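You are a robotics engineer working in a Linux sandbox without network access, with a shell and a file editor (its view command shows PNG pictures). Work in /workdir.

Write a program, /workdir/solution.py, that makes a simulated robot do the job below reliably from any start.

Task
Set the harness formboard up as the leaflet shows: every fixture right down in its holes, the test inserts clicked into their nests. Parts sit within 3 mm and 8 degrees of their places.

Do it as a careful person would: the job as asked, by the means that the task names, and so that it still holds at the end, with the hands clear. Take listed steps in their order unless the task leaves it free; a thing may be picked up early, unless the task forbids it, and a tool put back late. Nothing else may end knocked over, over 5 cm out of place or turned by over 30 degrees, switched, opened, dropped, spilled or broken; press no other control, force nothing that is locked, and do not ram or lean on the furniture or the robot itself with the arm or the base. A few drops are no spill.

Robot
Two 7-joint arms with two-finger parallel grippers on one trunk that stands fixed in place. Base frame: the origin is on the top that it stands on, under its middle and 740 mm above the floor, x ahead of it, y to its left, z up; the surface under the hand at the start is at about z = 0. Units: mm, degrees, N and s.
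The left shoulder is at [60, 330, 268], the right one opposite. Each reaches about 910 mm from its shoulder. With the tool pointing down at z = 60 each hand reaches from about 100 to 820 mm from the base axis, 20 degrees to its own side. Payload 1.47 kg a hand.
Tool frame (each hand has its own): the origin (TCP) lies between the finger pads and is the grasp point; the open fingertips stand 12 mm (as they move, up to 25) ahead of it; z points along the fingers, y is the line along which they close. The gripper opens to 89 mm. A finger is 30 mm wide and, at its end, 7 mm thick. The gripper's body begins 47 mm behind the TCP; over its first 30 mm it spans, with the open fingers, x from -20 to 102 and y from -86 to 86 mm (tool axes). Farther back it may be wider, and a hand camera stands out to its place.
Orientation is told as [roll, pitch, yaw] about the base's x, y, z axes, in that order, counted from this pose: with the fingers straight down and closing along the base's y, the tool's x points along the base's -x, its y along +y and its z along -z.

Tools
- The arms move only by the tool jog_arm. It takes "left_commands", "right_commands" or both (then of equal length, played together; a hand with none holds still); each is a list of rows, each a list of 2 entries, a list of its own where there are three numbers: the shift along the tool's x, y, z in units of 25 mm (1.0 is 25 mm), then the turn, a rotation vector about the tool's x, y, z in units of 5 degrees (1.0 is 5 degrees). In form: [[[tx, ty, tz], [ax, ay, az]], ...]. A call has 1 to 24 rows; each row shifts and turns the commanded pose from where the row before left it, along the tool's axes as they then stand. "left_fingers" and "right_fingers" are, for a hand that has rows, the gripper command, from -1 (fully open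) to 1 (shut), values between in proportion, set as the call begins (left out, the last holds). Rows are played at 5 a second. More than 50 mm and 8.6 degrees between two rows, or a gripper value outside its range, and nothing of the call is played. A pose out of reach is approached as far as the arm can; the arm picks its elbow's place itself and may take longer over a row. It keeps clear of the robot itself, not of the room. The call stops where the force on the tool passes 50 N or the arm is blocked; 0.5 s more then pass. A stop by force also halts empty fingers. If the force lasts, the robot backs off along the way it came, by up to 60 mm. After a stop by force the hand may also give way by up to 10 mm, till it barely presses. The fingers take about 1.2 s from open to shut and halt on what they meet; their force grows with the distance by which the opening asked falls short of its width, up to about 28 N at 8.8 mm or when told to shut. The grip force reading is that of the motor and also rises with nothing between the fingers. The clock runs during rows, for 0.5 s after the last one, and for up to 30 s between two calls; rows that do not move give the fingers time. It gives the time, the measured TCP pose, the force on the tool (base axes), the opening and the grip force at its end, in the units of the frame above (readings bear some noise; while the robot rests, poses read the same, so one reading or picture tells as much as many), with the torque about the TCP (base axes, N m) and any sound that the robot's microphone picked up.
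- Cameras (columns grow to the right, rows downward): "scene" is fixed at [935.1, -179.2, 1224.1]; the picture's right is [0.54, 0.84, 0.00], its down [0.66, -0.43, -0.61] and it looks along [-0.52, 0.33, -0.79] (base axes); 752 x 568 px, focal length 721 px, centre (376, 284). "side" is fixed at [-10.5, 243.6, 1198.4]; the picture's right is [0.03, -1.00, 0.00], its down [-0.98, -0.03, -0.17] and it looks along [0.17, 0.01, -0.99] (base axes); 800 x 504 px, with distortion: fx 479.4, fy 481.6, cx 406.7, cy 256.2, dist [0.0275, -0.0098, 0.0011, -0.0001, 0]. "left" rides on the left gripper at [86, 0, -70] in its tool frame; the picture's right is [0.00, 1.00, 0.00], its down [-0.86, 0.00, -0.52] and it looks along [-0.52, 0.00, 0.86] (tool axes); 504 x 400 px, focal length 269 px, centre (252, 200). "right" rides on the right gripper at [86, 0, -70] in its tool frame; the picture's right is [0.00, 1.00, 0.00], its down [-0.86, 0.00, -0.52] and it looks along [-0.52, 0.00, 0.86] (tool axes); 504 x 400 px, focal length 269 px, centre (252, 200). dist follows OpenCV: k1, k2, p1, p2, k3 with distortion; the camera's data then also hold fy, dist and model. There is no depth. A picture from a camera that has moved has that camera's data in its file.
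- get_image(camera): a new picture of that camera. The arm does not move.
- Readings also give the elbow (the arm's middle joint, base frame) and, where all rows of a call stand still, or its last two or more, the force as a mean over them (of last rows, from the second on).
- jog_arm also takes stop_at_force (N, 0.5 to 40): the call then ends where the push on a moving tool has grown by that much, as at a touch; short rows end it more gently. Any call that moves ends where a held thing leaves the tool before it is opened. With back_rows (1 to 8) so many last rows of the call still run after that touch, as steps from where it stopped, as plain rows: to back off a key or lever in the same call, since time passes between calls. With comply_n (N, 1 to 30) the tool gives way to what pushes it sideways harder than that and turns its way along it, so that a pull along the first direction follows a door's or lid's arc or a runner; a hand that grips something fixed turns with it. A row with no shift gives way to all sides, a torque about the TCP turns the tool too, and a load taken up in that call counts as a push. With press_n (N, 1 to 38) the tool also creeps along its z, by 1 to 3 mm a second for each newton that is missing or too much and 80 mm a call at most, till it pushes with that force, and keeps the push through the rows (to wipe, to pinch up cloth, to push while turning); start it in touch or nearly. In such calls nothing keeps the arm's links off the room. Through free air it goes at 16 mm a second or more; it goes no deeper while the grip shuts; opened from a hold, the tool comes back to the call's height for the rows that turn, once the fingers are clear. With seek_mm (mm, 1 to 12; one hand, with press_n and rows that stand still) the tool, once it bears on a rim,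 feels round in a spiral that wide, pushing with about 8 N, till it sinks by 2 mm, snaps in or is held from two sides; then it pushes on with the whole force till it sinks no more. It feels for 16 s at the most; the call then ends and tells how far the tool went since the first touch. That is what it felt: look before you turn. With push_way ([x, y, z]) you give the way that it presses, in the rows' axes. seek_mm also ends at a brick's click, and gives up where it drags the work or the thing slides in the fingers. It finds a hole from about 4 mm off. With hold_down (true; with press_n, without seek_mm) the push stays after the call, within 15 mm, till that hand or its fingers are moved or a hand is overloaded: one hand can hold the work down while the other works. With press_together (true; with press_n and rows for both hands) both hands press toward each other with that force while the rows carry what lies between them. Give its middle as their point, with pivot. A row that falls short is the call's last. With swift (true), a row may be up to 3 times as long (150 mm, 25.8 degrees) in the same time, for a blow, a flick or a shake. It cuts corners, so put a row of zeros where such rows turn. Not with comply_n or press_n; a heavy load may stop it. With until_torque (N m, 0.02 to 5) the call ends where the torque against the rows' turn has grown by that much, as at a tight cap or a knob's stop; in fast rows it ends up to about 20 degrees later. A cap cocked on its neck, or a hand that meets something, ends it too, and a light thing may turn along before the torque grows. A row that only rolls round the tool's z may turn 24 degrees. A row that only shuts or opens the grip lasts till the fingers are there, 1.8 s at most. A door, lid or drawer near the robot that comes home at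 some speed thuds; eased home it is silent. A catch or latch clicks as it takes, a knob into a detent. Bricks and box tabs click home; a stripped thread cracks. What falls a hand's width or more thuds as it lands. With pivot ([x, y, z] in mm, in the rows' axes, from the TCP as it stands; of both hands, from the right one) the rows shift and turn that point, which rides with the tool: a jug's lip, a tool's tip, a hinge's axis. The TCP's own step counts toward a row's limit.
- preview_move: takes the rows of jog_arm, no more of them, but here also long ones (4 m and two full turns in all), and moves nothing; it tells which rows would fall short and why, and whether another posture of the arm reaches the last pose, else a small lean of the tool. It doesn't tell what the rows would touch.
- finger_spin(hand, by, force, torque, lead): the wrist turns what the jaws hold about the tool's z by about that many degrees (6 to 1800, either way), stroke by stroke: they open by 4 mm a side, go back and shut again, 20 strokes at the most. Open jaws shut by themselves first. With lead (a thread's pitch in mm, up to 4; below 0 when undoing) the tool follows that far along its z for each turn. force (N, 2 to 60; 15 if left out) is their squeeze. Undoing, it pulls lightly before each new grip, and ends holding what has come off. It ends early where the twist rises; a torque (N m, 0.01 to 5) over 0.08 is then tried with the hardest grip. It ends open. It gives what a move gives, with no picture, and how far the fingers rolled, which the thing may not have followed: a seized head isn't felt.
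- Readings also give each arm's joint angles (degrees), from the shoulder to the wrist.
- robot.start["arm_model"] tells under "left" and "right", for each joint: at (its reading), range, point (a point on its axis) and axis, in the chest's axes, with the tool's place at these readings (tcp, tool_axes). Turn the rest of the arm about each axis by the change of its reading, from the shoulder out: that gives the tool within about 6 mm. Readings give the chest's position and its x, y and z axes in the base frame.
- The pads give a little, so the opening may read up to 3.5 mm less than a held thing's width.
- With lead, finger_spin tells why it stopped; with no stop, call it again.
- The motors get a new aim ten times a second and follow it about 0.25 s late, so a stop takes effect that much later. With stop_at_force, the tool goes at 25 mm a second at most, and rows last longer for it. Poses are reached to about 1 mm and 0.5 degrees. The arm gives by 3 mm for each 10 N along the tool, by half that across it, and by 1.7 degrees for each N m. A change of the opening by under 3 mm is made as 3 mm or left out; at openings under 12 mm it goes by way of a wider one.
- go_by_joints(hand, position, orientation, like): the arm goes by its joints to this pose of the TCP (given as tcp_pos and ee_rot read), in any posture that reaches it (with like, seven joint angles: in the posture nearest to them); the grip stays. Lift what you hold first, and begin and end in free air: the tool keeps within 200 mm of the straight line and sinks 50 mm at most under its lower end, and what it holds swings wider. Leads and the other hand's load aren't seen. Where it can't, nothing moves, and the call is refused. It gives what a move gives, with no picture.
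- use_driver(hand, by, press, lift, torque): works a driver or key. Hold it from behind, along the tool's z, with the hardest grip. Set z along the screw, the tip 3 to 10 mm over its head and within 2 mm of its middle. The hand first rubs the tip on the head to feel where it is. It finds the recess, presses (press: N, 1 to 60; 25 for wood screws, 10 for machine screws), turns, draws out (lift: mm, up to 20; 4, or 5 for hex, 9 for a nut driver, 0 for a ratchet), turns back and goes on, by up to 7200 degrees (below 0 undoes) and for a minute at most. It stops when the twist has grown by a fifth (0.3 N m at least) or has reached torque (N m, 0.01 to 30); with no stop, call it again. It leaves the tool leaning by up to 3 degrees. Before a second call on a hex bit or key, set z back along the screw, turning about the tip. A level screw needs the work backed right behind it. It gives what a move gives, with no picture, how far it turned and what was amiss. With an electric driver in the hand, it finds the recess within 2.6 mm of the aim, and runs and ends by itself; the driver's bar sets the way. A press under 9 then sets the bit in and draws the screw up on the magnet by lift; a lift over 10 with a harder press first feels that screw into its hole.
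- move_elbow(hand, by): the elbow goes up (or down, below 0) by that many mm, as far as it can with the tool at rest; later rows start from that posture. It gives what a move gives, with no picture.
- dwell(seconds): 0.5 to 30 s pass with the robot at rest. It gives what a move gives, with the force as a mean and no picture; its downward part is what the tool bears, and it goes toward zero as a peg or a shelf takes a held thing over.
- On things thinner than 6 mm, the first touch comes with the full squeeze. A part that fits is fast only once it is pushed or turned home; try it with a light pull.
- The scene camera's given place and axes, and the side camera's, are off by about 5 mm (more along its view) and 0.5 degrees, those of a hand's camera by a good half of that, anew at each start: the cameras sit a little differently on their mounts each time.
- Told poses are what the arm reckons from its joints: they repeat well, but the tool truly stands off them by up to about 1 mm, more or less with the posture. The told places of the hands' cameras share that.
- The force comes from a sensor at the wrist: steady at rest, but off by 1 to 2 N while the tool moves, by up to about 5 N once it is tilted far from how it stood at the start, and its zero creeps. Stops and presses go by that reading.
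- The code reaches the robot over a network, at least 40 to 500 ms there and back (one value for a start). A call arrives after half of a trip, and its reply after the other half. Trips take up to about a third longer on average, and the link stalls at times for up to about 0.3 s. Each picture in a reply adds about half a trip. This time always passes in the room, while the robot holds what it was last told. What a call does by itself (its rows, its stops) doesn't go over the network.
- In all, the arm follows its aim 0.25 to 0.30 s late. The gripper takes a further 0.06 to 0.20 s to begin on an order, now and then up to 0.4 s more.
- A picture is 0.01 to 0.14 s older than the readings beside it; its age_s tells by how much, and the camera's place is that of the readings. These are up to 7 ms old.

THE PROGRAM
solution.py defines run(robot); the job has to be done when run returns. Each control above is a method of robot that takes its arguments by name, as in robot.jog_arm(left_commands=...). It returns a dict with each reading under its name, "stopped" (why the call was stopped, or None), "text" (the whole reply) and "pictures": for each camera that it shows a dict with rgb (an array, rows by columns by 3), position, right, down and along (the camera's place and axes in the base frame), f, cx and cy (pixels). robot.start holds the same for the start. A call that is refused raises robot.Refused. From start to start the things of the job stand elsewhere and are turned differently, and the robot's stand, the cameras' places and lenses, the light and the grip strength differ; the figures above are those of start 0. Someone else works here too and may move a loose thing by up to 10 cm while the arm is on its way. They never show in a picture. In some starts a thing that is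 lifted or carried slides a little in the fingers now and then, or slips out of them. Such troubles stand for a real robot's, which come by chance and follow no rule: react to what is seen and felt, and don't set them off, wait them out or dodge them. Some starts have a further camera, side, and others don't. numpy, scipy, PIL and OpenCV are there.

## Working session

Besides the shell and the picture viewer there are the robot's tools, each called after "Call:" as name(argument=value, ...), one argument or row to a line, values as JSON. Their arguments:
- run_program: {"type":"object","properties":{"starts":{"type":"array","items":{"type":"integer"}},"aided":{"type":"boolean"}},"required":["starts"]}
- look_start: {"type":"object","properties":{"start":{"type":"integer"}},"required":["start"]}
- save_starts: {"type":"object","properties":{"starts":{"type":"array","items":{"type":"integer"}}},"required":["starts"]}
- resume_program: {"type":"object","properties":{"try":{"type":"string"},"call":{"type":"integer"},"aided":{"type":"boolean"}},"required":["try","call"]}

Start 0 reads:
t: 0.0
left_tcp_pos: [186.3, 710.4, 254.4]
left_ee_rot: [0.0, 0.0, 0.0]
left_contact_force: [0.0, 0.0, 0.0]
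left_wrist_torque: [0.0, 0.0, 0.0]
left_width: 88.8
left_grip_force: 0.1
left_joint angles: [-68.8, -14.2, -2.6, 127.4, -0.7, 66.7, 109.0]
left_elbow: [50.0, 310.9, 565.1]
right_tcp_pos: [457.9, 65.3, 267.0]
right_ee_rot: [0.0, 0.1, 0.0]
right_contact_force: [0.0, 0.0, 0.0]
right_wrist_torque: [0.0, 0.0, 0.0]
right_width: 88.8
right_grip_force: 0.1
right_joint angles: [40.2, 16.8, 5.5, 89.2, -1.6, 74.1, -134.1]
right_elbow: [159.9, -238.9, 533.0]
chest position: [-0.1, -0.3, 267.9]
chest axes: [[1.0, 0.0, 0.0], [0.0, 1.0, 0.0], [0.0, 0.0, 1.0]]
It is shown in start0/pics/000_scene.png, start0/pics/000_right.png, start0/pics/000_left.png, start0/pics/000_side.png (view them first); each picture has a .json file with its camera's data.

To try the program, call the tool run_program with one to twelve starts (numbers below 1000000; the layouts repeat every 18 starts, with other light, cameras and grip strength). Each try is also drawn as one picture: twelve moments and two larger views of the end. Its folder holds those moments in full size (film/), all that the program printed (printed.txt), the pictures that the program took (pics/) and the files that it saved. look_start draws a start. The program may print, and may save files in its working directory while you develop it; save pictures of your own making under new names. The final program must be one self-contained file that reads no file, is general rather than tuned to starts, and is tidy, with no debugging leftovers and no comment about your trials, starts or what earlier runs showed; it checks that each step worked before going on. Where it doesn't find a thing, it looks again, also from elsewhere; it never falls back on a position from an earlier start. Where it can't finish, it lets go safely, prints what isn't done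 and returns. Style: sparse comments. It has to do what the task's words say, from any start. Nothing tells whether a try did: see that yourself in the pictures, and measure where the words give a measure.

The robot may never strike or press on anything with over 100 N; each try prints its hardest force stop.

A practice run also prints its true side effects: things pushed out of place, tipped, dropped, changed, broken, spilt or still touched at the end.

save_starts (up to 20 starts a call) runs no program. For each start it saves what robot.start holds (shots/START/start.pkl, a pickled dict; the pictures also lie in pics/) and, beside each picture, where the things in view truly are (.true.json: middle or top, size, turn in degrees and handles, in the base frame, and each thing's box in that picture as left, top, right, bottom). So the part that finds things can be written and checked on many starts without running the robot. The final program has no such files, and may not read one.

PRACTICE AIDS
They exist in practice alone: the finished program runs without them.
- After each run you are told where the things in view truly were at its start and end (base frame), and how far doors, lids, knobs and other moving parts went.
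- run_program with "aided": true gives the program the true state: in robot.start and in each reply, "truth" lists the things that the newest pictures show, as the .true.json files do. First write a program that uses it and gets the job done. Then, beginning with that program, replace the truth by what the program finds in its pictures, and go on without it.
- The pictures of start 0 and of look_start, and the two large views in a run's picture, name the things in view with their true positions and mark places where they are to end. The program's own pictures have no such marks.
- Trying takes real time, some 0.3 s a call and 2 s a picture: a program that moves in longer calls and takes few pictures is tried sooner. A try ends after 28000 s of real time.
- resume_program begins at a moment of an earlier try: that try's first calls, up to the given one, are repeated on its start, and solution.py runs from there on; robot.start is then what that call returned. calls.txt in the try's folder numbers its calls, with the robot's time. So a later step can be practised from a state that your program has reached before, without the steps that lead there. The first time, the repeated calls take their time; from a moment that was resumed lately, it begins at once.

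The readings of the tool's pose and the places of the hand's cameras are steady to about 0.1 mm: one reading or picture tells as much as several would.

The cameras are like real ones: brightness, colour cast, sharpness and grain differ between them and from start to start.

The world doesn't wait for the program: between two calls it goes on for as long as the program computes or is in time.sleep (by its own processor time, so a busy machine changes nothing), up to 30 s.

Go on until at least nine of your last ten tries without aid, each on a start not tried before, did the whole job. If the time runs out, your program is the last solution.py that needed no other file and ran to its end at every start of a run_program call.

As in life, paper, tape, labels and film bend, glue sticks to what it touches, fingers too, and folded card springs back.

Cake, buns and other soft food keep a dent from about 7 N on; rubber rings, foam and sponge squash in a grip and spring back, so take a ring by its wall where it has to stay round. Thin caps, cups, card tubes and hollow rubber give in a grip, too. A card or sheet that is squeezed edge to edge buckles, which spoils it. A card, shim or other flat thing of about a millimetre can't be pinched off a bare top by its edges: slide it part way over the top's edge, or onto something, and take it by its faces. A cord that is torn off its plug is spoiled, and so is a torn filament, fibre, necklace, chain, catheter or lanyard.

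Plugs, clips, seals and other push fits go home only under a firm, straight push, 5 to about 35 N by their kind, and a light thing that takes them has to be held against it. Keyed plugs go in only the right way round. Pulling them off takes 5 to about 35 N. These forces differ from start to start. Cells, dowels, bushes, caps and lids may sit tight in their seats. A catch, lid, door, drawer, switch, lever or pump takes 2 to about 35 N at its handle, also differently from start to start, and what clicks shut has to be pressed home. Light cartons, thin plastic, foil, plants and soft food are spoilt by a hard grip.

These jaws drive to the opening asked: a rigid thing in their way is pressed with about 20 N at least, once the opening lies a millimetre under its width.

```bash
cd /workdir; ls -laR . | head -50; cat start0/pics/*.json; nproc; free -g; python3 -c "import cv2, scipy, numpy; print(cv2.__version__, scipy.__version__, numpy.__version__)"; pip list 2>/dev/null
```

```text
.:
total 16
drwxr-xr-x  4 agent agent 4096 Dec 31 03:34 .
drwxr-xr-x 22 root  root  4096 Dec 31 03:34 ..
drwxr-xr-x  2 agent agent 4096 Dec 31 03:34 pics
drwxr-xr-x  3 agent agent 4096 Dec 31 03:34 start0

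./pics:
total 8
drwxr-xr-x 2 agent agent 4096 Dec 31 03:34 .
drwxr-xr-x 4 agent agent 4096 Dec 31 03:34 ..

./start0:
total 12
drwxr-xr-x 3 agent agent 4096 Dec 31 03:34 .
drwxr-xr-x 4 agent agent 4096 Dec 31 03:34 ..
drwxr-xr-x 2 agent agent 4096 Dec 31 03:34 pics

./start0/pics:
total 1756
drwxr-xr-x 2 agent agent   4096 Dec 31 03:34 .
drwxr-xr-x 3 agent agent   4096 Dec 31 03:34 ..
-rw-r--r-- 1 agent agent    192 Jan  1  1970 000_left.json
-rw-r--r-- 1 agent agent 285296 Jan  1  1970 000_left.png
-rw-r--r-- 1 agent agent    191 Jan  1  1970 000_right.json
-rw-r--r-- 1 agent agent 325080 Jan  1  1970 000_right.png
-rw-r--r-- 1 agent agent    193 Jan  1  1970 000_scene.json
-rw-r--r-- 1 agent agent 672745 Jan  1  1970 000_scene.png
-rw-r--r-- 1 agent agent    273 Jan  1  1970 000_side.json
-rw-r--r-- 1 agent agent 481082 Jan  1  1970 000_side.png
{"position": [100.9, 710.3, 324.6], "right": [-0.0014, 1.0, 0.0008], "down": [0.8561, 0.0008, 0.5169], "along": [0.5169, 0.0014, -0.8561], "f": 269.1, "cx": 252.0, "cy": 200.0, "age_s": 0.129}{"position": [371.5, 65.2, 337.4], "right": [-0.0006, 1.0, 0.0003], "down": [0.8567, 0.0003, 0.5157], "along": [0.5157, 0.0006, -0.8567], "f": 269.1, "cx": 252.0, "cy": 200.0, "age_s": 0.115}{"position": [935.1, -179.2, 1224.1], "right": [0.54, 0.8417, 0.0], "down": [0.6638, -0.4259, -0.6148], "along": [-0.5175, 0.332, -0.7887], "f": 721.2, "cx": 376.0, "cy": 284.0, "age_s": 0.119}{"position": [-10.5, 243.6, 1198.4], "right": [0.0296, -0.9996, 0.0], "down": [-0.985, -0.0292, -0.1702], "along": [0.1701, 0.005, -0.9854], "f": 479.4, "cx": 406.7, "cy": 256.2, "fy": 481.6, "dist": [0.0275, -0.0098, 0.0011, -0.0001, 0], "model": "radial", "age_s": 0.117}2
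               total        used        free      shared  buff/cache   available
Mem:               3           0           3           0           0           3
Swap:              0           0           0
4.12.0 1.16.1 2.3.5
```

View /workdir/start0/pics/000_scene.png

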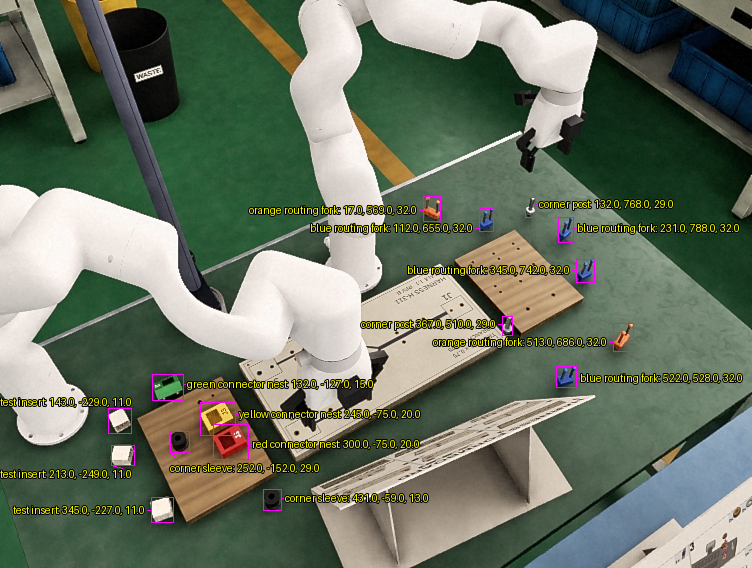

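View /workdir/start0/pics/000_right.png

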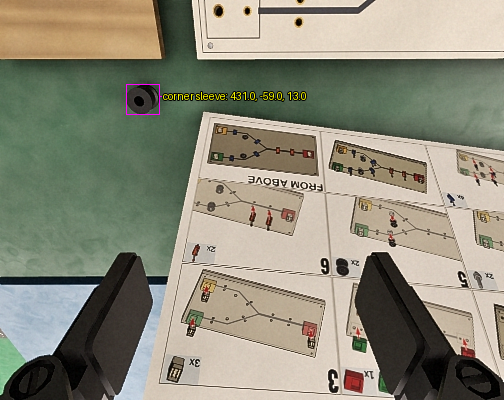

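View /workdir/start0/pics/000_left.png

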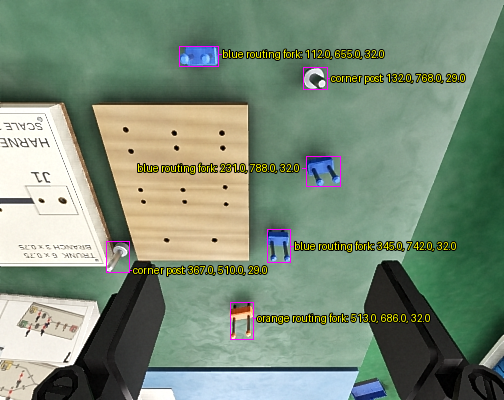

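View /workdir/start0/pics/000_side.png

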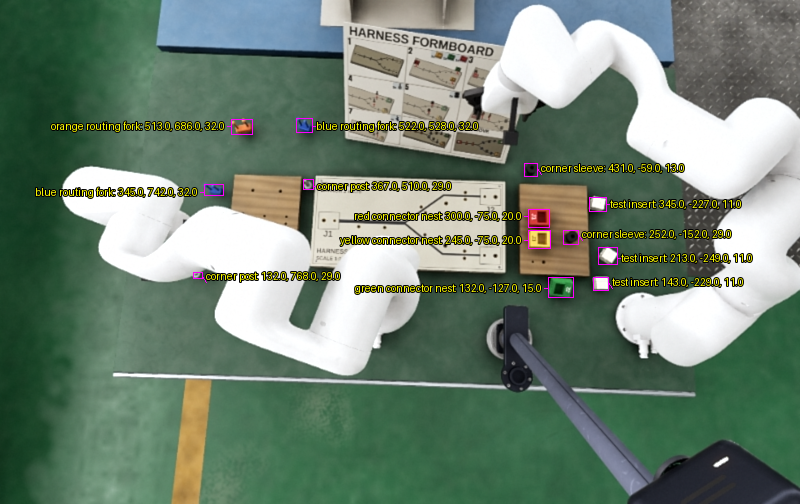

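Call:
save_starts(
  starts=[0,1,2,3,4,5,6,7,8,9,10,11,12,13,14,15,16,17],
)

```text
shots/0: start.pkl, pics/000_scene.true.json, pics/000_right.true.json, pics/000_left.true.json, pics/000_side.true.json
shots/1: start.pkl, pics/000_scene.true.json, pics/000_right.true.json, pics/000_left.true.json, pics/000_side.true.json
shots/2: start.pkl, pics/000_scene.true.json, pics/000_right.true.json, pics/000_left.true.json, pics/000_side.true.json
shots/3: start.pkl, pics/000_scene.true.json, pics/000_right.true.json, pics/000_left.true.json, pics/000_side.true.json
shots/4: start.pkl, pics/000_scene.true.json, pics/000_right.true.json, pics/000_left.true.json, pics/000_side.true.json
shots/5: start.pkl, pics/000_scene.true.json, pics/000_right.true.json, pics/000_left.true.json, pics/000_side.true.json
shots/6: start.pkl, pics/000_scene.true.json, pics/000_right.true.json, pics/000_left.true.json, pics/000_side.true.json
shots/7: start.pkl, pics/000_scene.true.json, pics/000_right.true.json, pics/000_left.true.json, pics/000_side.true.json
shots/8: start.pkl, pics/000_scene.true.json, pics/000_right.true.json, pics/000_left.true.json, pics/000_side.true.json
shots/9: start.pkl, pics/000_scene.true.json, pics/000_right.true.json, pics/000_left.true.json, pics/000_side.true.json
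shots/10: start.pkl, pics/000_scene.true.json, pics/000_right.true.json, pics/000_left.true.json, pics/000_side.true.json
shots/11: start.pkl, pics/000_scene.true.json, pics/000_right.true.json, pics/000_left.true.json, pics/000_side.true.json
shots/12: start.pkl, pics/000_scene.true.json, pics/000_right.true.json, pics/000_left.true.json, pics/000_side.true.json
shots/13: start.pkl, pics/000_scene.true.json, pics/000_right.true.json, pics/000_left.true.json, pics/000_side.true.json
shots/14: start.pkl, pics/000_scene.true.json, pics/000_right.true.json, pics/000_left.true.json, pics/000_side.true.json
shots/15: start.pkl, pics/000_scene.true.json, pics/000_right.true.json, pics/000_left.true.json, pics/000_side.true.json
shots/16: start.pkl, pics/000_scene.true.json, pics/000_right.true.json, pics/000_left.true.json, pics/000_side.true.json
shots/17: start.pkl, pics/000_scene.true.json, pics/000_right.true.json, pics/000_left.true.json, pics/000_side.true.json
```

Call:
look_start(
  start=1,
)

```text
t: 0.0
left_tcp_pos: [405.0, 496.9, 287.6]
left_ee_rot: [-0.1, 0.0, 0.1]
left_contact_force: [0.0, 0.0, 0.0]
left_wrist_torque: [0.0, 0.0, 0.0]
left_width: 88.7
left_grip_force: 0.2
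left_joint angles: [-43.3, -19.1, 15.2, 125.7, 5.2, 72.9, 149.6]
left_elbow: [34.2, 287.0, 560.8]
right_tcp_pos: [549.7, -330.3, 216.4]
right_ee_rot: [-0.1, -0.1, -0.1]
right_contact_force: [0.0, 0.0, 0.0]
right_wrist_torque: [0.0, 0.0, 0.0]
right_width: 88.7
right_grip_force: 0.0
right_joint angles: [105.2, -43.6, -86.3, 110.6, -44.9, 77.7, -147.6]
right_elbow: [163.1, -509.0, 481.9]
chest position: [-0.0, -0.0, 268.1]
chest axes: [[1.0, 0.0, 0.0], [0.0, 1.0, 0.0], [0.0, 0.0, 1.0]]
pictures: runs/002_start1/pics/000_scene.png, runs/002_start1/pics/000_right.png, runs/002_start1/pics/000_left.png, runs/002_start1/pics/000_side.png
```

```bash
cd /workdir; ls -R shots/0 runs; cat shots/0/pics/000_scene.true.json; echo; python3 -c "
import pickle
s=pickle.load(open('shots/0/start.pkl','rb'))
for k,v in s.items():
    if k=='pictures':
        for c,p in v.items(): print(c,{a:(b if a!='rgb' else b.shape) for a,b in p.items()})
    else: print(k,':',v)
"
```

```text
runs:
002_start1

runs/002_start1:
pics

runs/002_start1/pics:
000_left.json
000_left.png
000_right.json
000_right.png
000_scene.json
000_scene.png
000_side.json
000_side.png

shots/0:
pics
start.pkl

shots/0/pics:
000_left.json
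000_left.png
000_left.true.json
000_right.json
000_right.png
000_right.true.json
000_scene.json
000_scene.png
000_scene.true.json
000_side.json
000_side.png
000_side.true.json
{"time_s": 0.0, "things": [{"name": "orange routing fork", "centre": [17.0, 569.0, 32.0], "size": [16.0, 38.0, 63.0], "yaw": 115.0, "tilt": 0, "foot_top_z": [0.0, 63.0], "box": [423, 196, 440, 221]}, {"name": "orange routing fork", "centre": [513.0, 686.0, 32.0], "size": [16.0, 38.0, 63.0], "yaw": 14.0, "tilt": 0, "foot_top_z": [0.0, 63.0], "box": [613, 323, 633, 351]}, {"name": "blue routing fork", "centre": [345.0, 742.0, 32.0], "size": [16.0, 30.0, 63.0], "yaw": 178.0, "tilt": 0, "foot_top_z": [0.0, 63.0], "box": [576, 259, 594, 282]}, {"name": "blue routing fork", "centre": [522.0, 528.0, 32.0], "size": [16.0, 30.0, 63.0], "yaw": 164.0, "tilt": 0, "foot_top_z": [0.0, 63.0], "box": [556, 366, 576, 387]}, {"name": "blue routing fork", "centre": [112.0, 655.0, 32.0], "size": [16.0, 30.0, 63.0], "yaw": -179.0, "tilt": 0, "foot_top_z": [0.0, 63.0], "box": [479, 208, 493, 231]}, {"name": "blue routing fork", "centre": [231.0, 788.0, 32.0], "size": [16.0, 30.0, 63.0], "yaw": -168.0, "tilt": 0, "foot_top_z": [0.0, 63.0], "box": [558, 217, 573, 242]}, {"name": "corner post", "centre": [367.0, 510.0, 29.0], "size": [19.0, 19.0, 58.0], "yaw": 129.0, "tilt": 0, "foot_top_z": [0.0, 58.0], "box": [502, 316, 512, 335]}, {"name": "corner sleeve", "centre": [431.0, -59.0, 13.0], "size": [27.0, 26.0, 26.0], "yaw": 53.0, "tilt": 0, "foot_top_z": [0.0, 26.0], "box": [263, 489, 281, 510]}, {"name": "corner post", "centre": [132.0, 768.0, 29.0], "size": [19.0, 19.0, 58.0], "yaw": 127.0, "tilt": 0, "foot_top_z": [0.0, 58.0], "box": [525, 197, 535, 217]}, {"name": "corner sleeve", "centre": [252.0, -152.0, 29.0], "size":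 [27.0, 26.0, 26.0], "yaw": -58.0, "tilt": 0, "foot_top_z": [16.0, 42.0], "box": [170, 431, 189, 452]}, {"name": "red connector nest", "centre": [300.0, -75.0, 20.0], "size": [48.0, 40.0, 32.0], "yaw": -90.0, "tilt": 0, "foot_top_z": [4.0, 36.0], "box": [213, 424, 248, 459]}, {"name": "green connector nest", "centre": [132.0, -127.0, 15.0], "size": [48.0, 40.0, 32.0], "yaw": 86.0, "tilt": 35, "foot_top_z": [-10.0, 39.0], "box": [152, 374, 183, 400]}, {"name": "yellow connector nest", "centre": [245.0, -75.0, 20.0], "size": [48.0, 40.0, 32.0], "yaw": -90.0, "tilt": 0, "foot_top_z": [4.0, 36.0], "box": [200, 402, 235, 435]}, {"name": "test insert", "centre": [345.0, -227.0, 11.0], "size": [22.0, 28.0, 30.0], "yaw": 78.0, "tilt": 90, "foot_top_z": [0.0, 22.0], "box": [151, 497, 173, 522]}, {"name": "test insert", "centre": [143.0, -229.0, 11.0], "size": [22.0, 28.0, 30.0], "yaw": -178.0, "tilt": 90, "foot_top_z": [0.0, 22.0], "box": [108, 408, 131, 433]}, {"name": "test insert", "centre": [213.0, -249.0, 11.0], "size": [22.0, 28.0, 30.0], "yaw": -123.0, "tilt": 90, "foot_top_z": [0.0, 22.0], "box": [111, 445, 134, 465]}]}
stopped : None
text : t: 0.0
left_tcp_pos: [186.3, 710.4, 254.4]
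left_ee_rot: [0.0, 0.0, 0.0]
left_contact_force: [0.0, 0.0, 0.0]
left_wrist_torque: [0.0, 0.0, 0.0]
left_width: 88.8
left_grip_force: 0.1
left_joint angles: [-68.8, -14.2, -2.6, 127.4, -0.7, 66.7, 109.0]
left_elbow: [50.0, 310.9, 565.1]
right_tcp_pos: [457.9, 65.3, 267.0]
right_ee_rot: [0.0, 0.1, 0.0]
right_contact_force: [0.0, 0.0, 0.0]
right_wrist_torque: [0.0, 0.0, 0.0]
right_width: 88.8
right_grip_force: 0.1
right_joint angles: [40.2, 16.8, 5.5, 89.2, -1.6, 74.1, -134.1]
right_elbow: [159.9, -238.9, 533.0]
chest position: [-0.1, -0.3, 267.9]
chest axes: [[1.0, 0.0, 0.0], [0.0, 1.0, 0.0], [0.0, 0.0, 1.0]]
t : 0.0
left_tcp_pos : [186.3, 710.4, 254.4]
left_ee_rot : [0.0, 0.0, 0.0]
left_contact_force : [0.0, 0.0, 0.0]
left_wrist_torque : [0.0, 0.0, 0.0]
left_width : 88.8
left_grip_force : 0.1
left_joint angles : [-68.8, -14.2, -2.6, 127.4, -0.7, 66.7, 109.0]
left_elbow : [50.0, 310.9, 565.1]
right_tcp_pos : [457.9, 65.3, 267.0]
right_ee_rot : [0.0, 0.1, 0.0]
right_contact_force : [0.0, 0.0, 0.0]
right_wrist_torque : [0.0, 0.0, 0.0]
right_width : 88.8
right_grip_force : 0.1
right_joint angles : [40.2, 16.8, 5.5, 89.2, -1.6, 74.1, -134.1]
right_elbow : [159.9, -238.9, 533.0]
chest position : [-0.1, -0.3, 267.9]
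chest axes : [[1.0, 0.0, 0.0], [0.0, 1.0, 0.0], [0.0, 0.0, 1.0]]
scene {'position': array([ 935.1, -179.2, 1224.1]), 'right': array([0.54  , 0.8417, 0.    ]), 'down': array([ 0.6638, -0.4259, -0.6148]), 'along': array([-0.5175,  0.332 , -0.7887]), 'f': 721.2, 'cx': 376.0, 'cy': 284.0, 'age_s': 0.119, 'rgb': (568, 752, 3)}
right {'position': array([371.5,  65.2, 337.4]), 'right': array([-6.e-04,  1.e+00,  3.e-04]), 'down': array([8.567e-01, 3.000e-04, 5.157e-01]), 'along': array([ 5.157e-01,  6.000e-04, -8.567e-01]), 'f': 269.1, 'cx': 252.0, 'cy': 200.0, 'age_s': 0.115, 'rgb': (400, 504, 3)}
left {'position': array([100.9, 710.3, 324.6]), 'right': array([-1.4e-03,  1.0e+00,  8.0e-04]), 'down': array([8.561e-01, 8.000e-04, 5.169e-01]), 'along': array([ 0.5169,  0.0014, -0.8561]), 'f': 269.1, 'cx': 252.0, 'cy': 200.0, 'age_s': 0.129, 'rgb': (400, 504, 3)}
side {'position': array([ -10.5,  243.6, 1198.4]), 'right': array([ 0.0296, -0.9996,  0.    ]), 'down': array([-0.985 , -0.0292, -0.1702]), 'along': array([ 0.1701,  0.005 , -0.9854]), 'f': 479.4, 'cx': 406.7, 'cy': 256.2, 'fy': 481.6, 'dist': array([ 0.0275, -0.0098,  0.0011, -0.0001,  0.    ]), 'model': 'radial', 'age_s': 0.117, 'rgb': (504, 800, 3)}
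arm_model : {'left': {'at': [-68.84, -14.17, -2.56, 127.39, -0.69, 66.72, 108.98], 'range': [[-175.0, 175.0], [-116.0, 118.0], [-175.0, 175.0], [-3.0, 181.0], [-175.0, 175.0], [-95.0, 178.0], [-175.0, 175.0]], 'point': [[60.0, 330.0, 0.0], [60.0, 330.0, 0.0], [34.1, 263.1, 284.1], [50.3, 311.4, 297.0], [161.5, 638.3, 233.1], [161.5, 638.3, 233.1], [186.2, 710.2, 136.1]], 'axis': [[0.0, 0.0, -1.0], [-0.9326, 0.3609, 0.0], [0.0884, 0.2283, -0.9696], [-0.9473, 0.3201, -0.0109], [-0.2983, -0.8692, 0.3944], [-0.9458, 0.3246, 0.0001], [-0.0002, -0.0008, 1.0]], 'slides': [False, False, False, False, False, False, False], 'tcp': [186.2, 710.3, -13.7], 'tool_axes': [[-1.0, -0.0007, -0.0002], [-0.0007, 1.0, 0.0008], [0.0002, 0.0008, -1.0]]}, 'right': {'at': [40.17, 16.78, 5.5, 89.23, -1.6, 74.09, -134.11], 'range': [[-175.0, 175.0], [-116.0, 118.0], [-175.0, 175.0], [-3.0, 181.0], [-175.0, 175.0], [-95.0, 178.0], [-175.0, 175.0]], 'point': [[60.0, -330.0, 0.0], [60.0, -330.0, 0.0], [124.7, -275.4, 280.6], [159.6, -239.3, 265.5], [405.3, 10.9, 245.9], [405.3, 10.9, 245.9], [458.1, 65.5, 148.9]], 'axis': [[0.0, 0.0, 1.0], [-0.645, 0.7641, 0.0], [0.2207, 0.1863, 0.9574], [-0.7122, 0.7014, 0.0277], [0.6693, 0.6905, -0.2745], [-0.7178, 0.6962, 0.0009], [-0.0009, 0.0004, -1.0]], 'slides': [False, False, False, False, False, False, False], 'tcp': [458.0, 65.5, -0.9], 'tool_axes': [[-1.0, 0.0002, 0.0009], [0.0002, 1.0, 0.0004], [-0.0009, 0.0004, -1.0]]}}
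```

View /workdir/runs/002_start1/pics/000_scene.png

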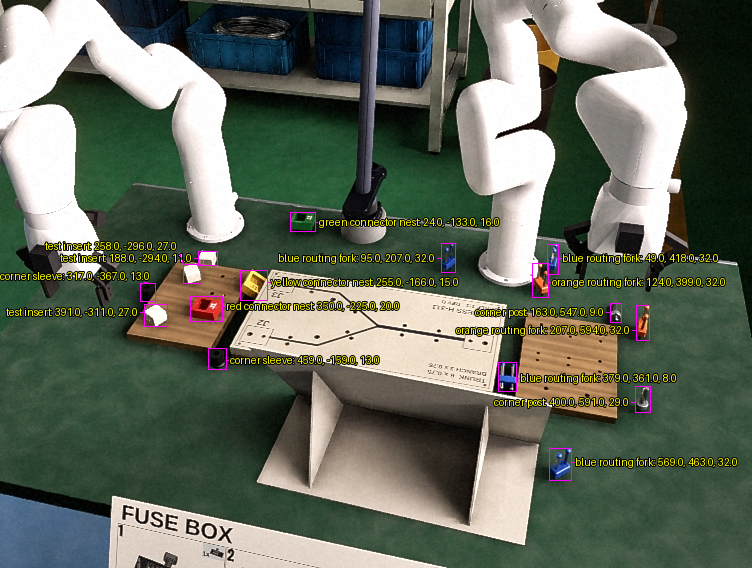

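View /workdir/runs/002_start1/pics/000_side.png

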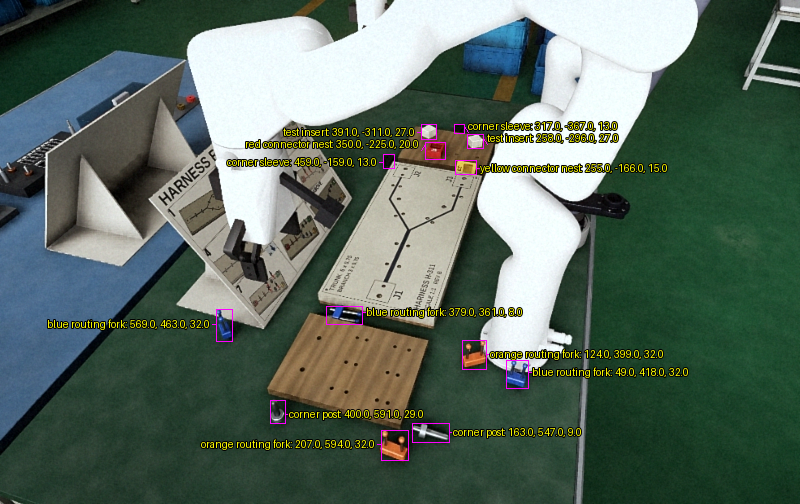

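```bash
cd /workdir; cat > /tmp/lst.py <<'E'
import json,glob,pickle
for s in range(18):
    th={}
    for f in glob.glob(f'shots/{s}/pics/*.true.json'):
        for t in json.load(open(f))['things']:
            th[(t['name'],tuple(t['centre']))]=t
    st=pickle.load(open(f'shots/{s}/start.pkl','rb'))
    print('== start',s,len(th),st['left_tcp_pos'],st['right_tcp_pos'],st['chest position'],[ (c,p['rgb'].shape[:2],p['position'].round().tolist(),p['f']) for c,p in st['pictures'].items()])
    for k in sorted(th):
        t=th[k]; print('  ',t['name'],t['centre'],t['size'],'yaw',t['yaw'],'tilt',t['tilt'],t['foot_top_z'], {a:b for a,b in t.items() if a not in ('name','centre','size','yaw','tilt','foot_top_z','box')} or '')
E
python3 /tmp/lst.py | head -170
```

```text
== start 0 16 [186.3, 710.4, 254.4] [457.9, 65.3, 267.0] [-0.1, -0.3, 267.9] [('scene', (568, 752), [935.0, -179.0, 1224.0], 721.2), ('right', (400, 504), [372.0, 65.0, 337.0], 269.1), ('left', (400, 504), [101.0, 710.0, 325.0], 269.1), ('side', (504, 800), [-10.0, 244.0, 1198.0], 479.4)]
   blue routing fork [112.0, 655.0, 32.0] [16.0, 30.0, 63.0] yaw -179.0 tilt 0 [0.0, 63.0] 
   blue routing fork [231.0, 788.0, 32.0] [16.0, 30.0, 63.0] yaw -168.0 tilt 0 [0.0, 63.0] 
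   blue routing fork [345.0, 742.0, 32.0] [16.0, 30.0, 63.0] yaw 178.0 tilt 0 [0.0, 63.0] 
   blue routing fork [522.0, 528.0, 32.0] [16.0, 30.0, 63.0] yaw 164.0 tilt 0 [0.0, 63.0] 
   corner post [132.0, 768.0, 29.0] [19.0, 19.0, 58.0] yaw 127.0 tilt 0 [0.0, 58.0] 
   corner post [367.0, 510.0, 29.0] [19.0, 19.0, 58.0] yaw 129.0 tilt 0 [0.0, 58.0] 
   corner sleeve [252.0, -152.0, 29.0] [27.0, 26.0, 26.0] yaw -58.0 tilt 0 [16.0, 42.0] 
   corner sleeve [431.0, -59.0, 13.0] [27.0, 26.0, 26.0] yaw 53.0 tilt 0 [0.0, 26.0] 
   green connector nest [132.0, -127.0, 15.0] [48.0, 40.0, 32.0] yaw 86.0 tilt 35 [-10.0, 39.0] 
   orange routing fork [17.0, 569.0, 32.0] [16.0, 38.0, 63.0] yaw 115.0 tilt 0 [0.0, 63.0] 
   orange routing fork [513.0, 686.0, 32.0] [16.0, 38.0, 63.0] yaw 14.0 tilt 0 [0.0, 63.0] 
   red connector nest [300.0, -75.0, 20.0] [48.0, 40.0, 32.0] yaw -90.0 tilt 0 [4.0, 36.0] 
   test insert [143.0, -229.0, 11.0] [22.0, 28.0, 30.0] yaw -178.0 tilt 90 [0.0, 22.0] 
   test insert [213.0, -249.0, 11.0] [22.0, 28.0, 30.0] yaw -123.0 tilt 90 [0.0, 22.0] 
   test insert [345.0, -227.0, 11.0] [22.0, 28.0, 30.0] yaw 78.0 tilt 90 [0.0, 22.0] 
   yellow connector nest [245.0, -75.0, 20.0] [48.0, 40.0, 32.0] yaw -90.0 tilt 0 [4.0, 36.0] 
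== start 1 16 [405.0, 496.9, 287.6] [549.7, -330.3, 216.4] [-0.0, -0.0, 268.1] [('scene', (568, 752), [1348.0, 362.0, 1019.0], 769.2), ('right', (400, 504), [463.0, -330.0, 287.0], 269.1), ('left', (400, 504), [319.0, 497.0, 358.0], 269.1), ('side', (504, 800), [76.0, 946.0, 764.0], 525.5)]
   blue routing fork [49.0, 418.0, 32.0] [16.0, 30.0, 63.0] yaw -94.0 tilt 0 [0.0, 63.0] 
   blue routing fork [95.0, 207.0, 32.0] [16.0, 30.0, 63.0] yaw 63.0 tilt 0 [0.0, 63.0] 
   blue routing fork [379.0, 361.0, 8.0] [16.0, 30.0, 63.0] yaw -179.0 tilt 90 [0.0, 16.0] 
   blue routing fork [569.0, 463.0, 32.0] [16.0, 30.0, 63.0] yaw -136.0 tilt 0 [0.0, 63.0] 
   corner post [163.0, 547.0, 9.0] [19.0, 19.0, 58.0] yaw 88.0 tilt 98 [-9.0, 26.0] 
   corner post [400.0, 591.0, 29.0] [19.0, 19.0, 58.0] yaw 88.0 tilt 0 [0.0, 58.0] 
   corner sleeve [317.0, -367.0, 13.0] [27.0, 26.0, 26.0] yaw -105.0 tilt 0 [0.0, 26.0] 
   corner sleeve [459.0, -159.0, 13.0] [27.0, 26.0, 26.0] yaw 97.0 tilt 0 [0.0, 26.0] 
   green connector nest [24.0, -133.0, 16.0] [48.0, 40.0, 32.0] yaw -84.0 tilt 0 [0.0, 32.0] 
   orange routing fork [124.0, 399.0, 32.0] [16.0, 38.0, 63.0] yaw 123.0 tilt 0 [0.0, 63.0] 
   orange routing fork [207.0, 594.0, 32.0] [16.0, 38.0, 63.0] yaw 85.0 tilt 0 [0.0, 63.0] 
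   red connector nest [350.0, -225.0, 20.0] [48.0, 40.0, 32.0] yaw -90.0 tilt 0 [4.0, 36.0] 
   test insert [188.0, -294.0, 11.0] [22.0, 28.0, 30.0] yaw 98.0 tilt 90 [0.0, 22.0] 
   test insert [258.0, -296.0, 27.0] [22.0, 28.0, 30.0] yaw 38.0 tilt 90 [16.0, 38.0] 
   test insert [391.0, -311.0, 27.0] [22.0, 28.0, 30.0] yaw 62.0 tilt 90 [16.0, 38.0] 
   yellow connector nest [255.0, -166.0, 15.0] [48.0, 40.0, 32.0] yaw -179.0 tilt 35 [-10.0, 39.0] 
== start 2 16 [478.8, 376.8, 248.9] [522.1, -50.3, 346.0] [-0.0, 0.0, 267.9] [('scene', (568, 752), [1021.0, -213.0, 770.0], 624.1), ('right', (400, 504), [436.0, -50.0, 416.0], 269.1), ('left', (400, 504), [392.0, 377.0, 319.0], 269.1), ('side', (504, 800), [-49.0, 870.0, 770.0], 622.6)]
   blue routing fork [151.0, 459.0, 32.0] [16.0, 30.0, 63.0] yaw 174.0 tilt 0 [0.0, 63.0] 
   blue routing fork [397.0, 620.0, 32.0] [16.0, 30.0, 63.0] yaw 82.0 tilt 0 [0.0, 63.0] 
   blue routing fork [459.0, 424.0, 32.0] [16.0, 30.0, 63.0] yaw -45.0 tilt 0 [0.0, 63.0] 
   blue routing fork [569.0, 438.0, 32.0] [16.0, 30.0, 63.0] yaw 26.0 tilt 0 [0.0, 63.0] 
   corner post [268.0, 356.0, 21.0] [19.0, 19.0, 58.0] yaw -67.0 tilt 50 [-7.0, 48.0] 
   corner post [418.0, 368.0, 29.0] [19.0, 19.0, 58.0] yaw -76.0 tilt 0 [0.0, 58.0] 
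   corner sleeve [350.0, -402.0, 13.0] [27.0, 26.0, 26.0] yaw -95.0 tilt 0 [0.0, 26.0] 
   corner sleeve [472.0, -183.0, 13.0] [27.0, 26.0, 26.0] yaw 87.0 tilt 0 [0.0, 26.0] 
   green connector nest [187.0, -284.0, 15.0] [48.0, 40.0, 32.0] yaw -107.0 tilt 35 [-10.0, 39.0] 
   orange routing fork [190.0, 359.0, 32.0] [16.0, 38.0, 63.0] yaw 83.0 tilt 0 [0.0, 63.0] 
   orange routing fork [406.0, 566.0, 32.0] [16.0, 38.0, 63.0] yaw -65.0 tilt 0 [0.0, 63.0] 
   red connector nest [350.0, -225.0, 20.0] [48.0, 40.0, 32.0] yaw -90.0 tilt 0 [4.0, 36.0] 
   test insert [258.0, -392.0, 11.0] [22.0, 28.0, 30.0] yaw 9.0 tilt 90 [0.0, 22.0] 
   test insert [333.0, -300.0, 27.0] [22.0, 28.0, 30.0] yaw -83.0 tilt 90 [16.0, 38.0] 
   test insert [408.0, -390.0, 11.0] [22.0, 28.0, 30.0] yaw -84.0 tilt 90 [0.0, 22.0] 
   yellow connector nest [295.0, -225.0, 20.0] [48.0, 40.0, 32.0] yaw -90.0 tilt 0 [4.0, 36.0] 
== start 3 16 [68.1, 730.5, 267.5] [456.0, 79.6, 294.3] [-0.1, -0.0, 267.9] [('scene', (568, 752), [835.0, -226.0, 823.0], 557.8), ('right', (400, 504), [370.0, 80.0, 364.0], 269.1), ('left', (400, 504), [-19.0, 731.0, 338.0], 269.1), ('side', (504, 800), [-170.0, 125.0, 1492.0], 675.6)]
   blue routing fork [108.0, 760.0, 32.0] [16.0, 30.0, 63.0] yaw 78.0 tilt 0 [0.0, 63.0] 
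   blue routing fork [126.0, 580.0, 32.0] [16.0, 30.0, 63.0] yaw 161.0 tilt 0 [0.0, 63.0] 
   blue routing fork [472.0, 564.0, 32.0] [16.0, 30.0, 63.0] yaw -179.0 tilt 0 [0.0, 63.0] 
   blue routing fork [569.0, 622.0, 32.0] [16.0, 30.0, 63.0] yaw -132.0 tilt 0 [0.0, 63.0] 
   corner post [343.0, 556.0, 29.0] [19.0, 19.0, 58.0] yaw -31.0 tilt 0 [0.0, 58.0] 
   corner post [368.0, 823.0, 29.0] [19.0, 19.0, 58.0] yaw 33.0 tilt 0 [0.0, 58.0] 
   corner sleeve [345.0, -200.0, 13.0] [27.0, 26.0, 26.0] yaw -68.0 tilt 0 [0.0, 26.0] 
   corner sleeve [403.0, -29.0, 29.0] [27.0, 26.0, 26.0] yaw 97.0 tilt 0 [16.0, 42.0] 
   green connector nest [240.0, -25.0, 20.0] [48.0, 40.0, 32.0] yaw -90.0 tilt 0 [4.0, 36.0] 
   orange routing fork [163.0, 734.0, 8.0] [16.0, 38.0, 63.0] yaw 145.0 tilt 90 [0.0, 16.0] 
   orange routing fork [462.0, 713.0, 32.0] [16.0, 38.0, 63.0] yaw -71.0 tilt 0 [0.0, 63.0] 
   red connector nest [350.0, -25.0, 20.0] [48.0, 40.0, 32.0] yaw -90.0 tilt 0 [4.0, 36.0] 
   test insert [255.0, -93.0, 27.0] [22.0, 28.0, 30.0] yaw 113.0 tilt 90 [16.0, 38.0] 
   test insert [367.0, -102.0, 27.0] [22.0, 28.0, 30.0] yaw -95.0 tilt 90 [16.0, 38.0] 
   test insert [420.0, -191.0, 11.0] [22.0, 28.0, 30.0] yaw 162.0 tilt 90 [0.0, 22.0] 
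   yellow connector nest [295.0, -25.0, 20.0] [48.0, 40.0, 32.0] yaw -90.0 tilt 0 [4.0, 36.0] 
== start 4 16 [456.9, -70.5, 258.4] [68.9, -730.4, 354.0] [-0.1, -0.0, 268.1] [('scene', (568, 752), [669.0, -957.0, 710.0], 578.6), ('right', (400, 504), [-18.0, -731.0, 424.0], 269.1), ('left', (400, 504), [372.0, -71.0, 329.0], 269.1), ('side', (504, 800), [-219.0, -487.0, 1478.0], 571.5)]
   blue routing fork [32.0, -127.0, 32.0] [16.0, 30.0, 63.0] yaw -159.0 tilt 0 [0.0, 63.0] 
   blue routing fork [66.0, 224.0, 32.0] [16.0, 30.0, 63.0] yaw -141.0 tilt 0 [0.0, 63.0] 
   blue routing fork [121.0, -166.0, 32.0] [16.0, 30.0, 63.0] yaw -100.0 tilt 0 [0.0, 63.0] 
   blue routing fork [305.0, 253.0, 32.0] [16.0, 30.0, 63.0] yaw -77.0 tilt 0 [0.0, 63.0] 
   corner post [366.0, 17.0, 29.0] [19.0, 19.0, 58.0] yaw -100.0 tilt 0 [0.0, 58.0] 
   corner post [514.0, 169.0, 29.0] [19.0, 19.0, 58.0] yaw 172.0 tilt 0 [0.0, 58.0] 
   corner sleeve [97.0, -646.0, 13.0] [27.0, 26.0, 26.0] yaw 56.0 tilt 0 [0.0, 26.0] 
   corner sleeve [378.0, -675.0, 29.0] [27.0, 26.0, 26.0] yaw 88.0 tilt 0 [16.0, 42.0] 
   green connector nest [57.0, -480.0, 16.0] [48.0, 40.0, 32.0] yaw 91.0 tilt 0 [0.0, 32.0] 
   orange routing fork [113.0, 165.0, 8.0] [16.0, 38.0, 63.0] yaw 179.0 tilt 90 [0.0, 16.0] 
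   orange routing fork [452.0, 198.0, 32.0] [16.0, 38.0, 63.0] yaw -174.0 tilt 0 [0.0, 63.0] 
   red connector nest [300.0, -575.0, 20.0] [48.0, 40.0, 32.0] yaw -90.0 tilt 0 [4.0, 36.0] 
   test insert [126.0, -692.0, 11.0] [22.0, 28.0, 30.0] yaw -5.0 tilt 90 [0.0, 22.0] 
   test insert [258.0, -632.0, 27.0] [22.0, 28.0, 30.0] yaw -81.0 tilt 90 [16.0, 38.0] 
   test insert [266.0, -691.0, 27.0] [22.0, 28.0, 30.0] yaw -71.0 tilt 90 [16.0, 38.0] 
   yellow connector nest [245.0, -575.0, 20.0] [48.0, 40.0, 32.0] yaw -90.0 tilt 0 [4.0, 36.0] 
== start 5 16 [454.4, -87.6, 282.7] [68.4, -730.3, 317.2] [0.1, 0.2, 268.0] [('scene', (568, 752), [825.0, -798.0, 792.0], 611.0), ('right', (400, 504), [-18.0, -730.0, 387.0], 269.1), ('left', (400, 504), [369.0, -88.0, 353.0], 269.1), ('side', (504, 800), [-172.0, -1273.0, 998.0], 675.6)]
   blue routing fork [49.0, -77.0, 32.0] [16.0, 30.0, 63.0] yaw -9.0 tilt 0 [0.0, 63.0] 
   blue routing fork [56.0, 213.0, 32.0] [16.0, 30.0, 63.0] yaw 78.0 tilt 0 [0.0, 63.0] 
   blue routing fork [264.0, 282.0, 32.0] [16.0, 30.0, 63.0] yaw -27.0 tilt 0 [0.0, 63.0] 
   corner post [60.0, 108.0, 29.0] [19.0, 19.0, 58.0] yaw -168.0 tilt 0 [0.0, 58.0] 
   corner post [403.0, 195.0, 29.0] [19.0, 19.0, 58.0] yaw 166.0 tilt 0 [0.0, 58.0] 
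   corner sleeve [193.0, -732.0, 13.0] [27.0, 26.0, 26.0] yaw -1.0 tilt 90 [-5.0, 31.0] 
   corner sleeve [376.0, -743.0, 13.0] [27.0, 26.0, 26.0] yaw -111.0 tilt 0 [0.0, 26.0] 
   green connector nest [190.0, -575.0, 20.0] [48.0, 40.0, 32.0] yaw -90.0 tilt 0 [4.0, 36.0] 
   leaflet [580.0, -292.0, 133.0] [420.0, 193.0, 265.0] yaw -91.0 tilt 0 [0.0, 265.0] 
   orange routing fork [22.0, -180.0, 32.0] [16.0, 38.0, 63.0] yaw 94.0 tilt 0 [0.0, 63.0] 
   orange routing fork [442.0, -101.0, 32.0] [16.0, 38.0, 63.0] yaw 72.0 tilt 0 [0.0, 63.0] 
   red connector nest [300.0, -575.0, 20.0] [48.0, 40.0, 32.0] yaw -90.0 tilt 0 [4.0, 36.0] 
   test insert [107.0, -589.0, 11.0] [22.0, 28.0, 30.0] yaw 93.0 tilt 90 [0.0, 22.0] 
   test insert [236.0, -640.0, 27.0] [22.0, 28.0, 30.0] yaw -138.0 tilt 90 [16.0, 38.0] 
   test insert [267.0, -727.0, 11.0] [22.0, 28.0, 30.0] yaw -144.0 tilt 90 [0.0, 22.0] 
   yellow connector nest [245.0, -575.0, 20.0] [48.0, 40.0, 32.0] yaw -90.0 tilt 0 [4.0, 36.0] 
== start 6 16 [462.6, 5.7, 258.7] [361.4, -289.2, 335.0] [0.0, 0.0, 267.9] [('scene', (568, 752), [902.0, -506.0, 752.0], 617.0), ('right', (400, 504), [275.0, -289.0, 406.0], 269.1), ('left', (400, 504), [376.0, 6.0, 329.0], 269.1), ('side', (504, 800), [-64.0, -151.0, 1132.0], 485.1)]
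   blue routing fork [65.0, 156.0, 32.0] [16.0, 30.0, 63.0] yaw 173.0 tilt 0 [0.0, 63.0] 
   blue routing fork [258.0, 435.0, 32.0] [16.0, 30.0, 63.0] yaw -34.0 tilt 0 [0.0, 63.0] 
   blue routing fork [273.0, 394.0, 8.0] [16.0, 30.0, 63.0] yaw 90.0 tilt 90 [0.0, 16.0] 
   blue routing fork [524.0, 241.0, 32.0] [16.0, 30.0, 63.0] yaw -169.0 tilt 0 [0.0, 63.0] 
   corner post [101.0, 214.0, 29.0] [19.0, 19.0, 58.0] yaw 16.0 tilt 0 [0.0, 58.0] 
   corner post [496.0, 283.0, 9.0] [19.0, 19.0, 58.0] yaw 87.0 tilt 98 [-9.0, 26.0] 
   corner sleeve [187.0, -522.0, 13.0] [27.0, 26.0, 26.0] yaw -33.0 tilt 0 [0.0, 26.0] 
   corner sleeve [478.0, -137.0, 13.0] [27.0, 26.0, 26.0] yaw -62.0 tilt 0 [0.0, 26.0] 
   green connector nest [240.0, -425.0, 20.0] [48.0, 40.0, 32.0] yaw -90.0 tilt 0 [4.0, 36.0] 
   orange routing fork [147.0, 113.0, 32.0] [16.0, 38.0, 63.0] yaw 17.0 tilt 0 [0.0, 63.0] 
   orange routing fork [150.0, 44.0, 32.0] [16.0, 38.0, 63.0] yaw -151.0 tilt 0 [0.0, 63.0] 
   red connector nest [447.0, -362.0, 17.0] [48.0, 40.0, 32.0] yaw -175.0 tilt 11 [-4.0, 37.0] 
   test insert [240.0, -510.0, 31.0] [22.0, 28.0, 30.0] yaw -90.0 tilt 0 [16.0, 46.0] 
   test insert [326.0, -445.0, 27.0] [22.0, 28.0, 30.0] yaw -94.0 tilt 90 [16.0, 38.0] 
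   test insert [332.0, -506.0, 31.0] [22.0, 28.0, 30.0] yaw -120.0 tilt 0 [16.0, 46.0] 
   yellow connector nest [309.0, -369.0, 19.0] [48.0, 40.0, 32.0] yaw -24.0 tilt 6 [0.0, 38.0] 
== start 7 16 [459.9, -47.0, 263.1] [68.1, -730.0, 316.7] [-0.1, 0.2, 268.1] [('scene', (568, 752), [1168.0, 617.0, 928.0], 780.3), ('right', (400, 504), [-18.0, -731.0, 387.0], 269.1), ('left', (400, 504), [374.0, -47.0, 333.0], 269.1), ('side', (504, 800), [10.0, -261.0, 1240.0], 479.2)]
   blue routing fork [76.0, -11.0, 32.0] [16.0, 30.0, 63.0] yaw 179.0 tilt 0 [0.0, 63.0] 
   blue routing fork [100.0, -120.0, 32.0] [16.0, 30.0, 63.0] yaw 96.0 tilt 0 [0.0, 63.0] 
   blue routing fork [275.0, 466.0, 32.0] [16.0, 30.0, 63.0] yaw 60.0 tilt 0 [0.0, 63.0] 
   blue routing fork [532.0, 247.0, 32.0] [16.0, 30.0, 63.0] yaw -19.0 tilt 0 [0.0, 63.0] 
   corner post [46.0, 218.0, 29.0] [19.0, 19.0, 58.0] yaw -70.0 tilt 0 [0.0, 58.0] 
   corner post [106.0, 413.0, 29.0] [19.0, 19.0, 58.0] yaw -12.0 tilt 0 [0.0, 58.0] 
   corner sleeve [149.0, -548.0, 13.0] [27.0, 26.0, 26.0] yaw 107.0 tilt 0 [0.0, 26.0] 
   corner sleeve [291.0, -446.0, 29.0] [27.0, 26.0, 26.0] yaw 27.0 tilt 0 [16.0, 42.0] 
   green connector nest [190.0, -375.0, 20.0] [48.0, 40.0, 32.0] yaw -90.0 tilt 0 [4.0, 36.0] 
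   orange routing fork [27.0, 141.0, 32.0] [16.0, 38.0, 63.0] yaw -119.0 tilt 0 [0.0, 63.0] 
   orange routing fork [432.0, 296.0, 8.0] [16.0, 38.0, 63.0] yaw -38.0 tilt 90 [0.0, 16.0] 
   red connector nest [300.0, -375.0, 20.0] [48.0, 40.0, 32.0] yaw -90.0 tilt 0 [4.0, 36.0] 
   test insert [198.0, -445.0, 27.0] [22.0, 28.0, 30.0] yaw 47.0 tilt 90 [16.0, 38.0] 
   test insert [263.0, -531.0, 11.0] [22.0, 28.0, 30.0] yaw 50.0 tilt 90 [0.0, 22.0] 
   test insert [397.0, -530.0, 11.0] [22.0, 28.0, 30.0] yaw -127.0 tilt 90 [0.0, 22.0] 
   yellow connector nest [245.0, -375.0, 20.0] [48.0, 40.0, 32.0] yaw -90.0 tilt 0 [4.0, 36.0] 
== start 8 16 [68.6, 730.4, 259.0] [455.1, 86.6, 300.8] [0.1, -0.1, 268.2] [('scene', (568, 752), [1104.0, 66.0, 1212.0], 763.4), ('right', (400, 504), [369.0, 86.0, 371.0], 269.1), ('left', (400, 504), [-17.0, 731.0, 330.0], 269.1), ('side', (504, 800), [83.0, 850.0, 947.0], 487.3)]
   blue routing fork [148.0, 565.0, 32.0] [16.0, 30.0, 63.0] yaw 41.0 tilt 0 [0.0, 63.0] 
   blue routing fork [162.0, 396.0, 32.0] [16.0, 30.0, 63.0] yaw -107.0 tilt 0 [0.0, 63.0] 
   blue routing fork [325.0, 717.0, 32.0] [16.0, 30.0, 63.0] yaw 27.0 tilt 0 [0.0, 63.0] 
   blue routing fork [364.0, 452.0, 32.0] [16.0, 30.0, 63.0] yaw -79.0 tilt 0 [0.0, 63.0] 
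   corner post [126.0, 681.0, 29.0] [19.0, 19.0, 58.0] yaw -151.0 tilt 0 [0.0, 58.0] 
   corner post [235.0, 465.0, 29.0] [19.0, 19.0, 58.0] yaw -22.0 tilt 0 [0.0, 58.0] 
   corner sleeve [156.0, -220.0, 13.0] [27.0, 26.0, 26.0] yaw -61.0 tilt 0 [0.0, 26.0] 
   corner sleeve [478.0, -60.0, 13.0] [27.0, 26.0, 26.0] yaw -3.0 tilt 0 [0.0, 26.0] 
   green connector nest [240.0, -125.0, 20.0] [48.0, 40.0, 32.0] yaw -90.0 tilt 0 [4.0, 36.0] 
   orange routing fork [502.0, 664.0, 32.0] [16.0, 38.0, 63.0] yaw -126.0 tilt 0 [0.0, 63.0] 
   orange routing fork [513.0, 365.0, 32.0] [16.0, 38.0, 63.0] yaw 94.0 tilt 0 [0.0, 63.0] 
   red connector nest [350.0, -125.0, 20.0] [48.0, 40.0, 32.0] yaw -90.0 tilt 0 [4.0, 36.0] 
   test insert [183.0, -291.0, 11.0] [22.0, 28.0, 30.0] yaw -3.0 tilt 90 [0.0, 22.0] 
   test insert [266.0, -293.0, 11.0] [22.0, 28.0, 30.0] yaw -140.0 tilt 90 [0.0, 22.0] 
   test insert [356.0, -281.0, 11.0] [22.0, 28.0, 30.0] yaw 123.0 tilt 90 [0.0, 22.0] 
   yellow connector nest [295.0, -125.0, 20.0] [48.0, 40.0, 32.0] yaw -90.0 tilt 0 [4.0, 36.0] 
== start 9 16 [386.6, -61.6, 326.2] [68.2, -730.5, 255.2] [-0.0, -0.1, 268.0] [('scene', (568, 752), [698.0, -699.0, 953.0], 567.5), ('right', (400, 504), [-18.0, -730.0, 326.0], 269.1), ('left', (400, 504), [300.0, -62.0, 397.0], 269.1), ('side', (504, 800), [-739.0, -1619.0, 519.0], 675.6)]
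   blue routing fork [74.0, 140.0, 32.0] [16.0, 30.0, 63.0] yaw 65.0 tilt 0 [0.0, 63.0] 
   blue routing fork [127.0, -110.0, 32.0] [16.0, 30.0, 63.0] yaw 143.0 tilt 0 [0.0, 63.0] 
   blue routing fork [129.0, 76.0, 32.0] [16.0, 30.0, 63.0] yaw 14.0 tilt 0 [0.0, 63.0] 
   blue routing fork [453.0, 149.0, 32.0] [16.0, 30.0, 63.0] yaw -160.0 tilt 0 [0.0, 63.0] 
   corner post [452.0, 90.0, 29.0] [19.0, 19.0, 58.0] yaw 32.0 tilt 0 [0.0, 58.0] 
   corner post [616.0, 74.0, 29.0] [19.0, 19.0, 58.0] yaw 116.0 tilt 0 [0.0, 58.0] 
   corner sleeve [157.0, -468.0, 13.0] [27.0, 26.0, 26.0] yaw 98.0 tilt 0 [0.0, 26.0] 
   corner sleeve [188.0, -599.0, 13.0] [27.0, 26.0, 26.0] yaw -111.0 tilt 0 [0.0, 26.0] 
   green connector nest [240.0, -525.0, 20.0] [48.0, 40.0, 32.0] yaw -90.0 tilt 0 [4.0, 36.0] 
   orange routing fork [344.0, 330.0, 32.0] [16.0, 38.0, 63.0] yaw -148.0 tilt 0 [0.0, 63.0] 
   orange routing fork [508.0, 163.0, 32.0] [16.0, 38.0, 63.0] yaw -100.0 tilt 0 [0.0, 63.0] 
   red connector nest [462.0, -582.0, 15.0] [48.0, 40.0, 32.0] yaw 65.0 tilt 35 [-10.0, 39.0] 
   test insert [239.0, -690.0, 11.0] [22.0, 28.0, 30.0] yaw 138.0 tilt 90 [0.0, 22.0] 
   test insert [280.0, -602.0, 27.0] [22.0, 28.0, 30.0] yaw 32.0 tilt 90 [16.0, 38.0] 
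   test insert [363.0, -688.0, 14.0] [22.0, 28.0, 30.0] yaw -30.0 tilt 90 [0.0, 28.0] 
   yellow connector nest [295.0, -525.0, 20.0] [48.0, 40.0, 32.0] yaw -90.0 tilt 0 [4.0, 36.0] 
```

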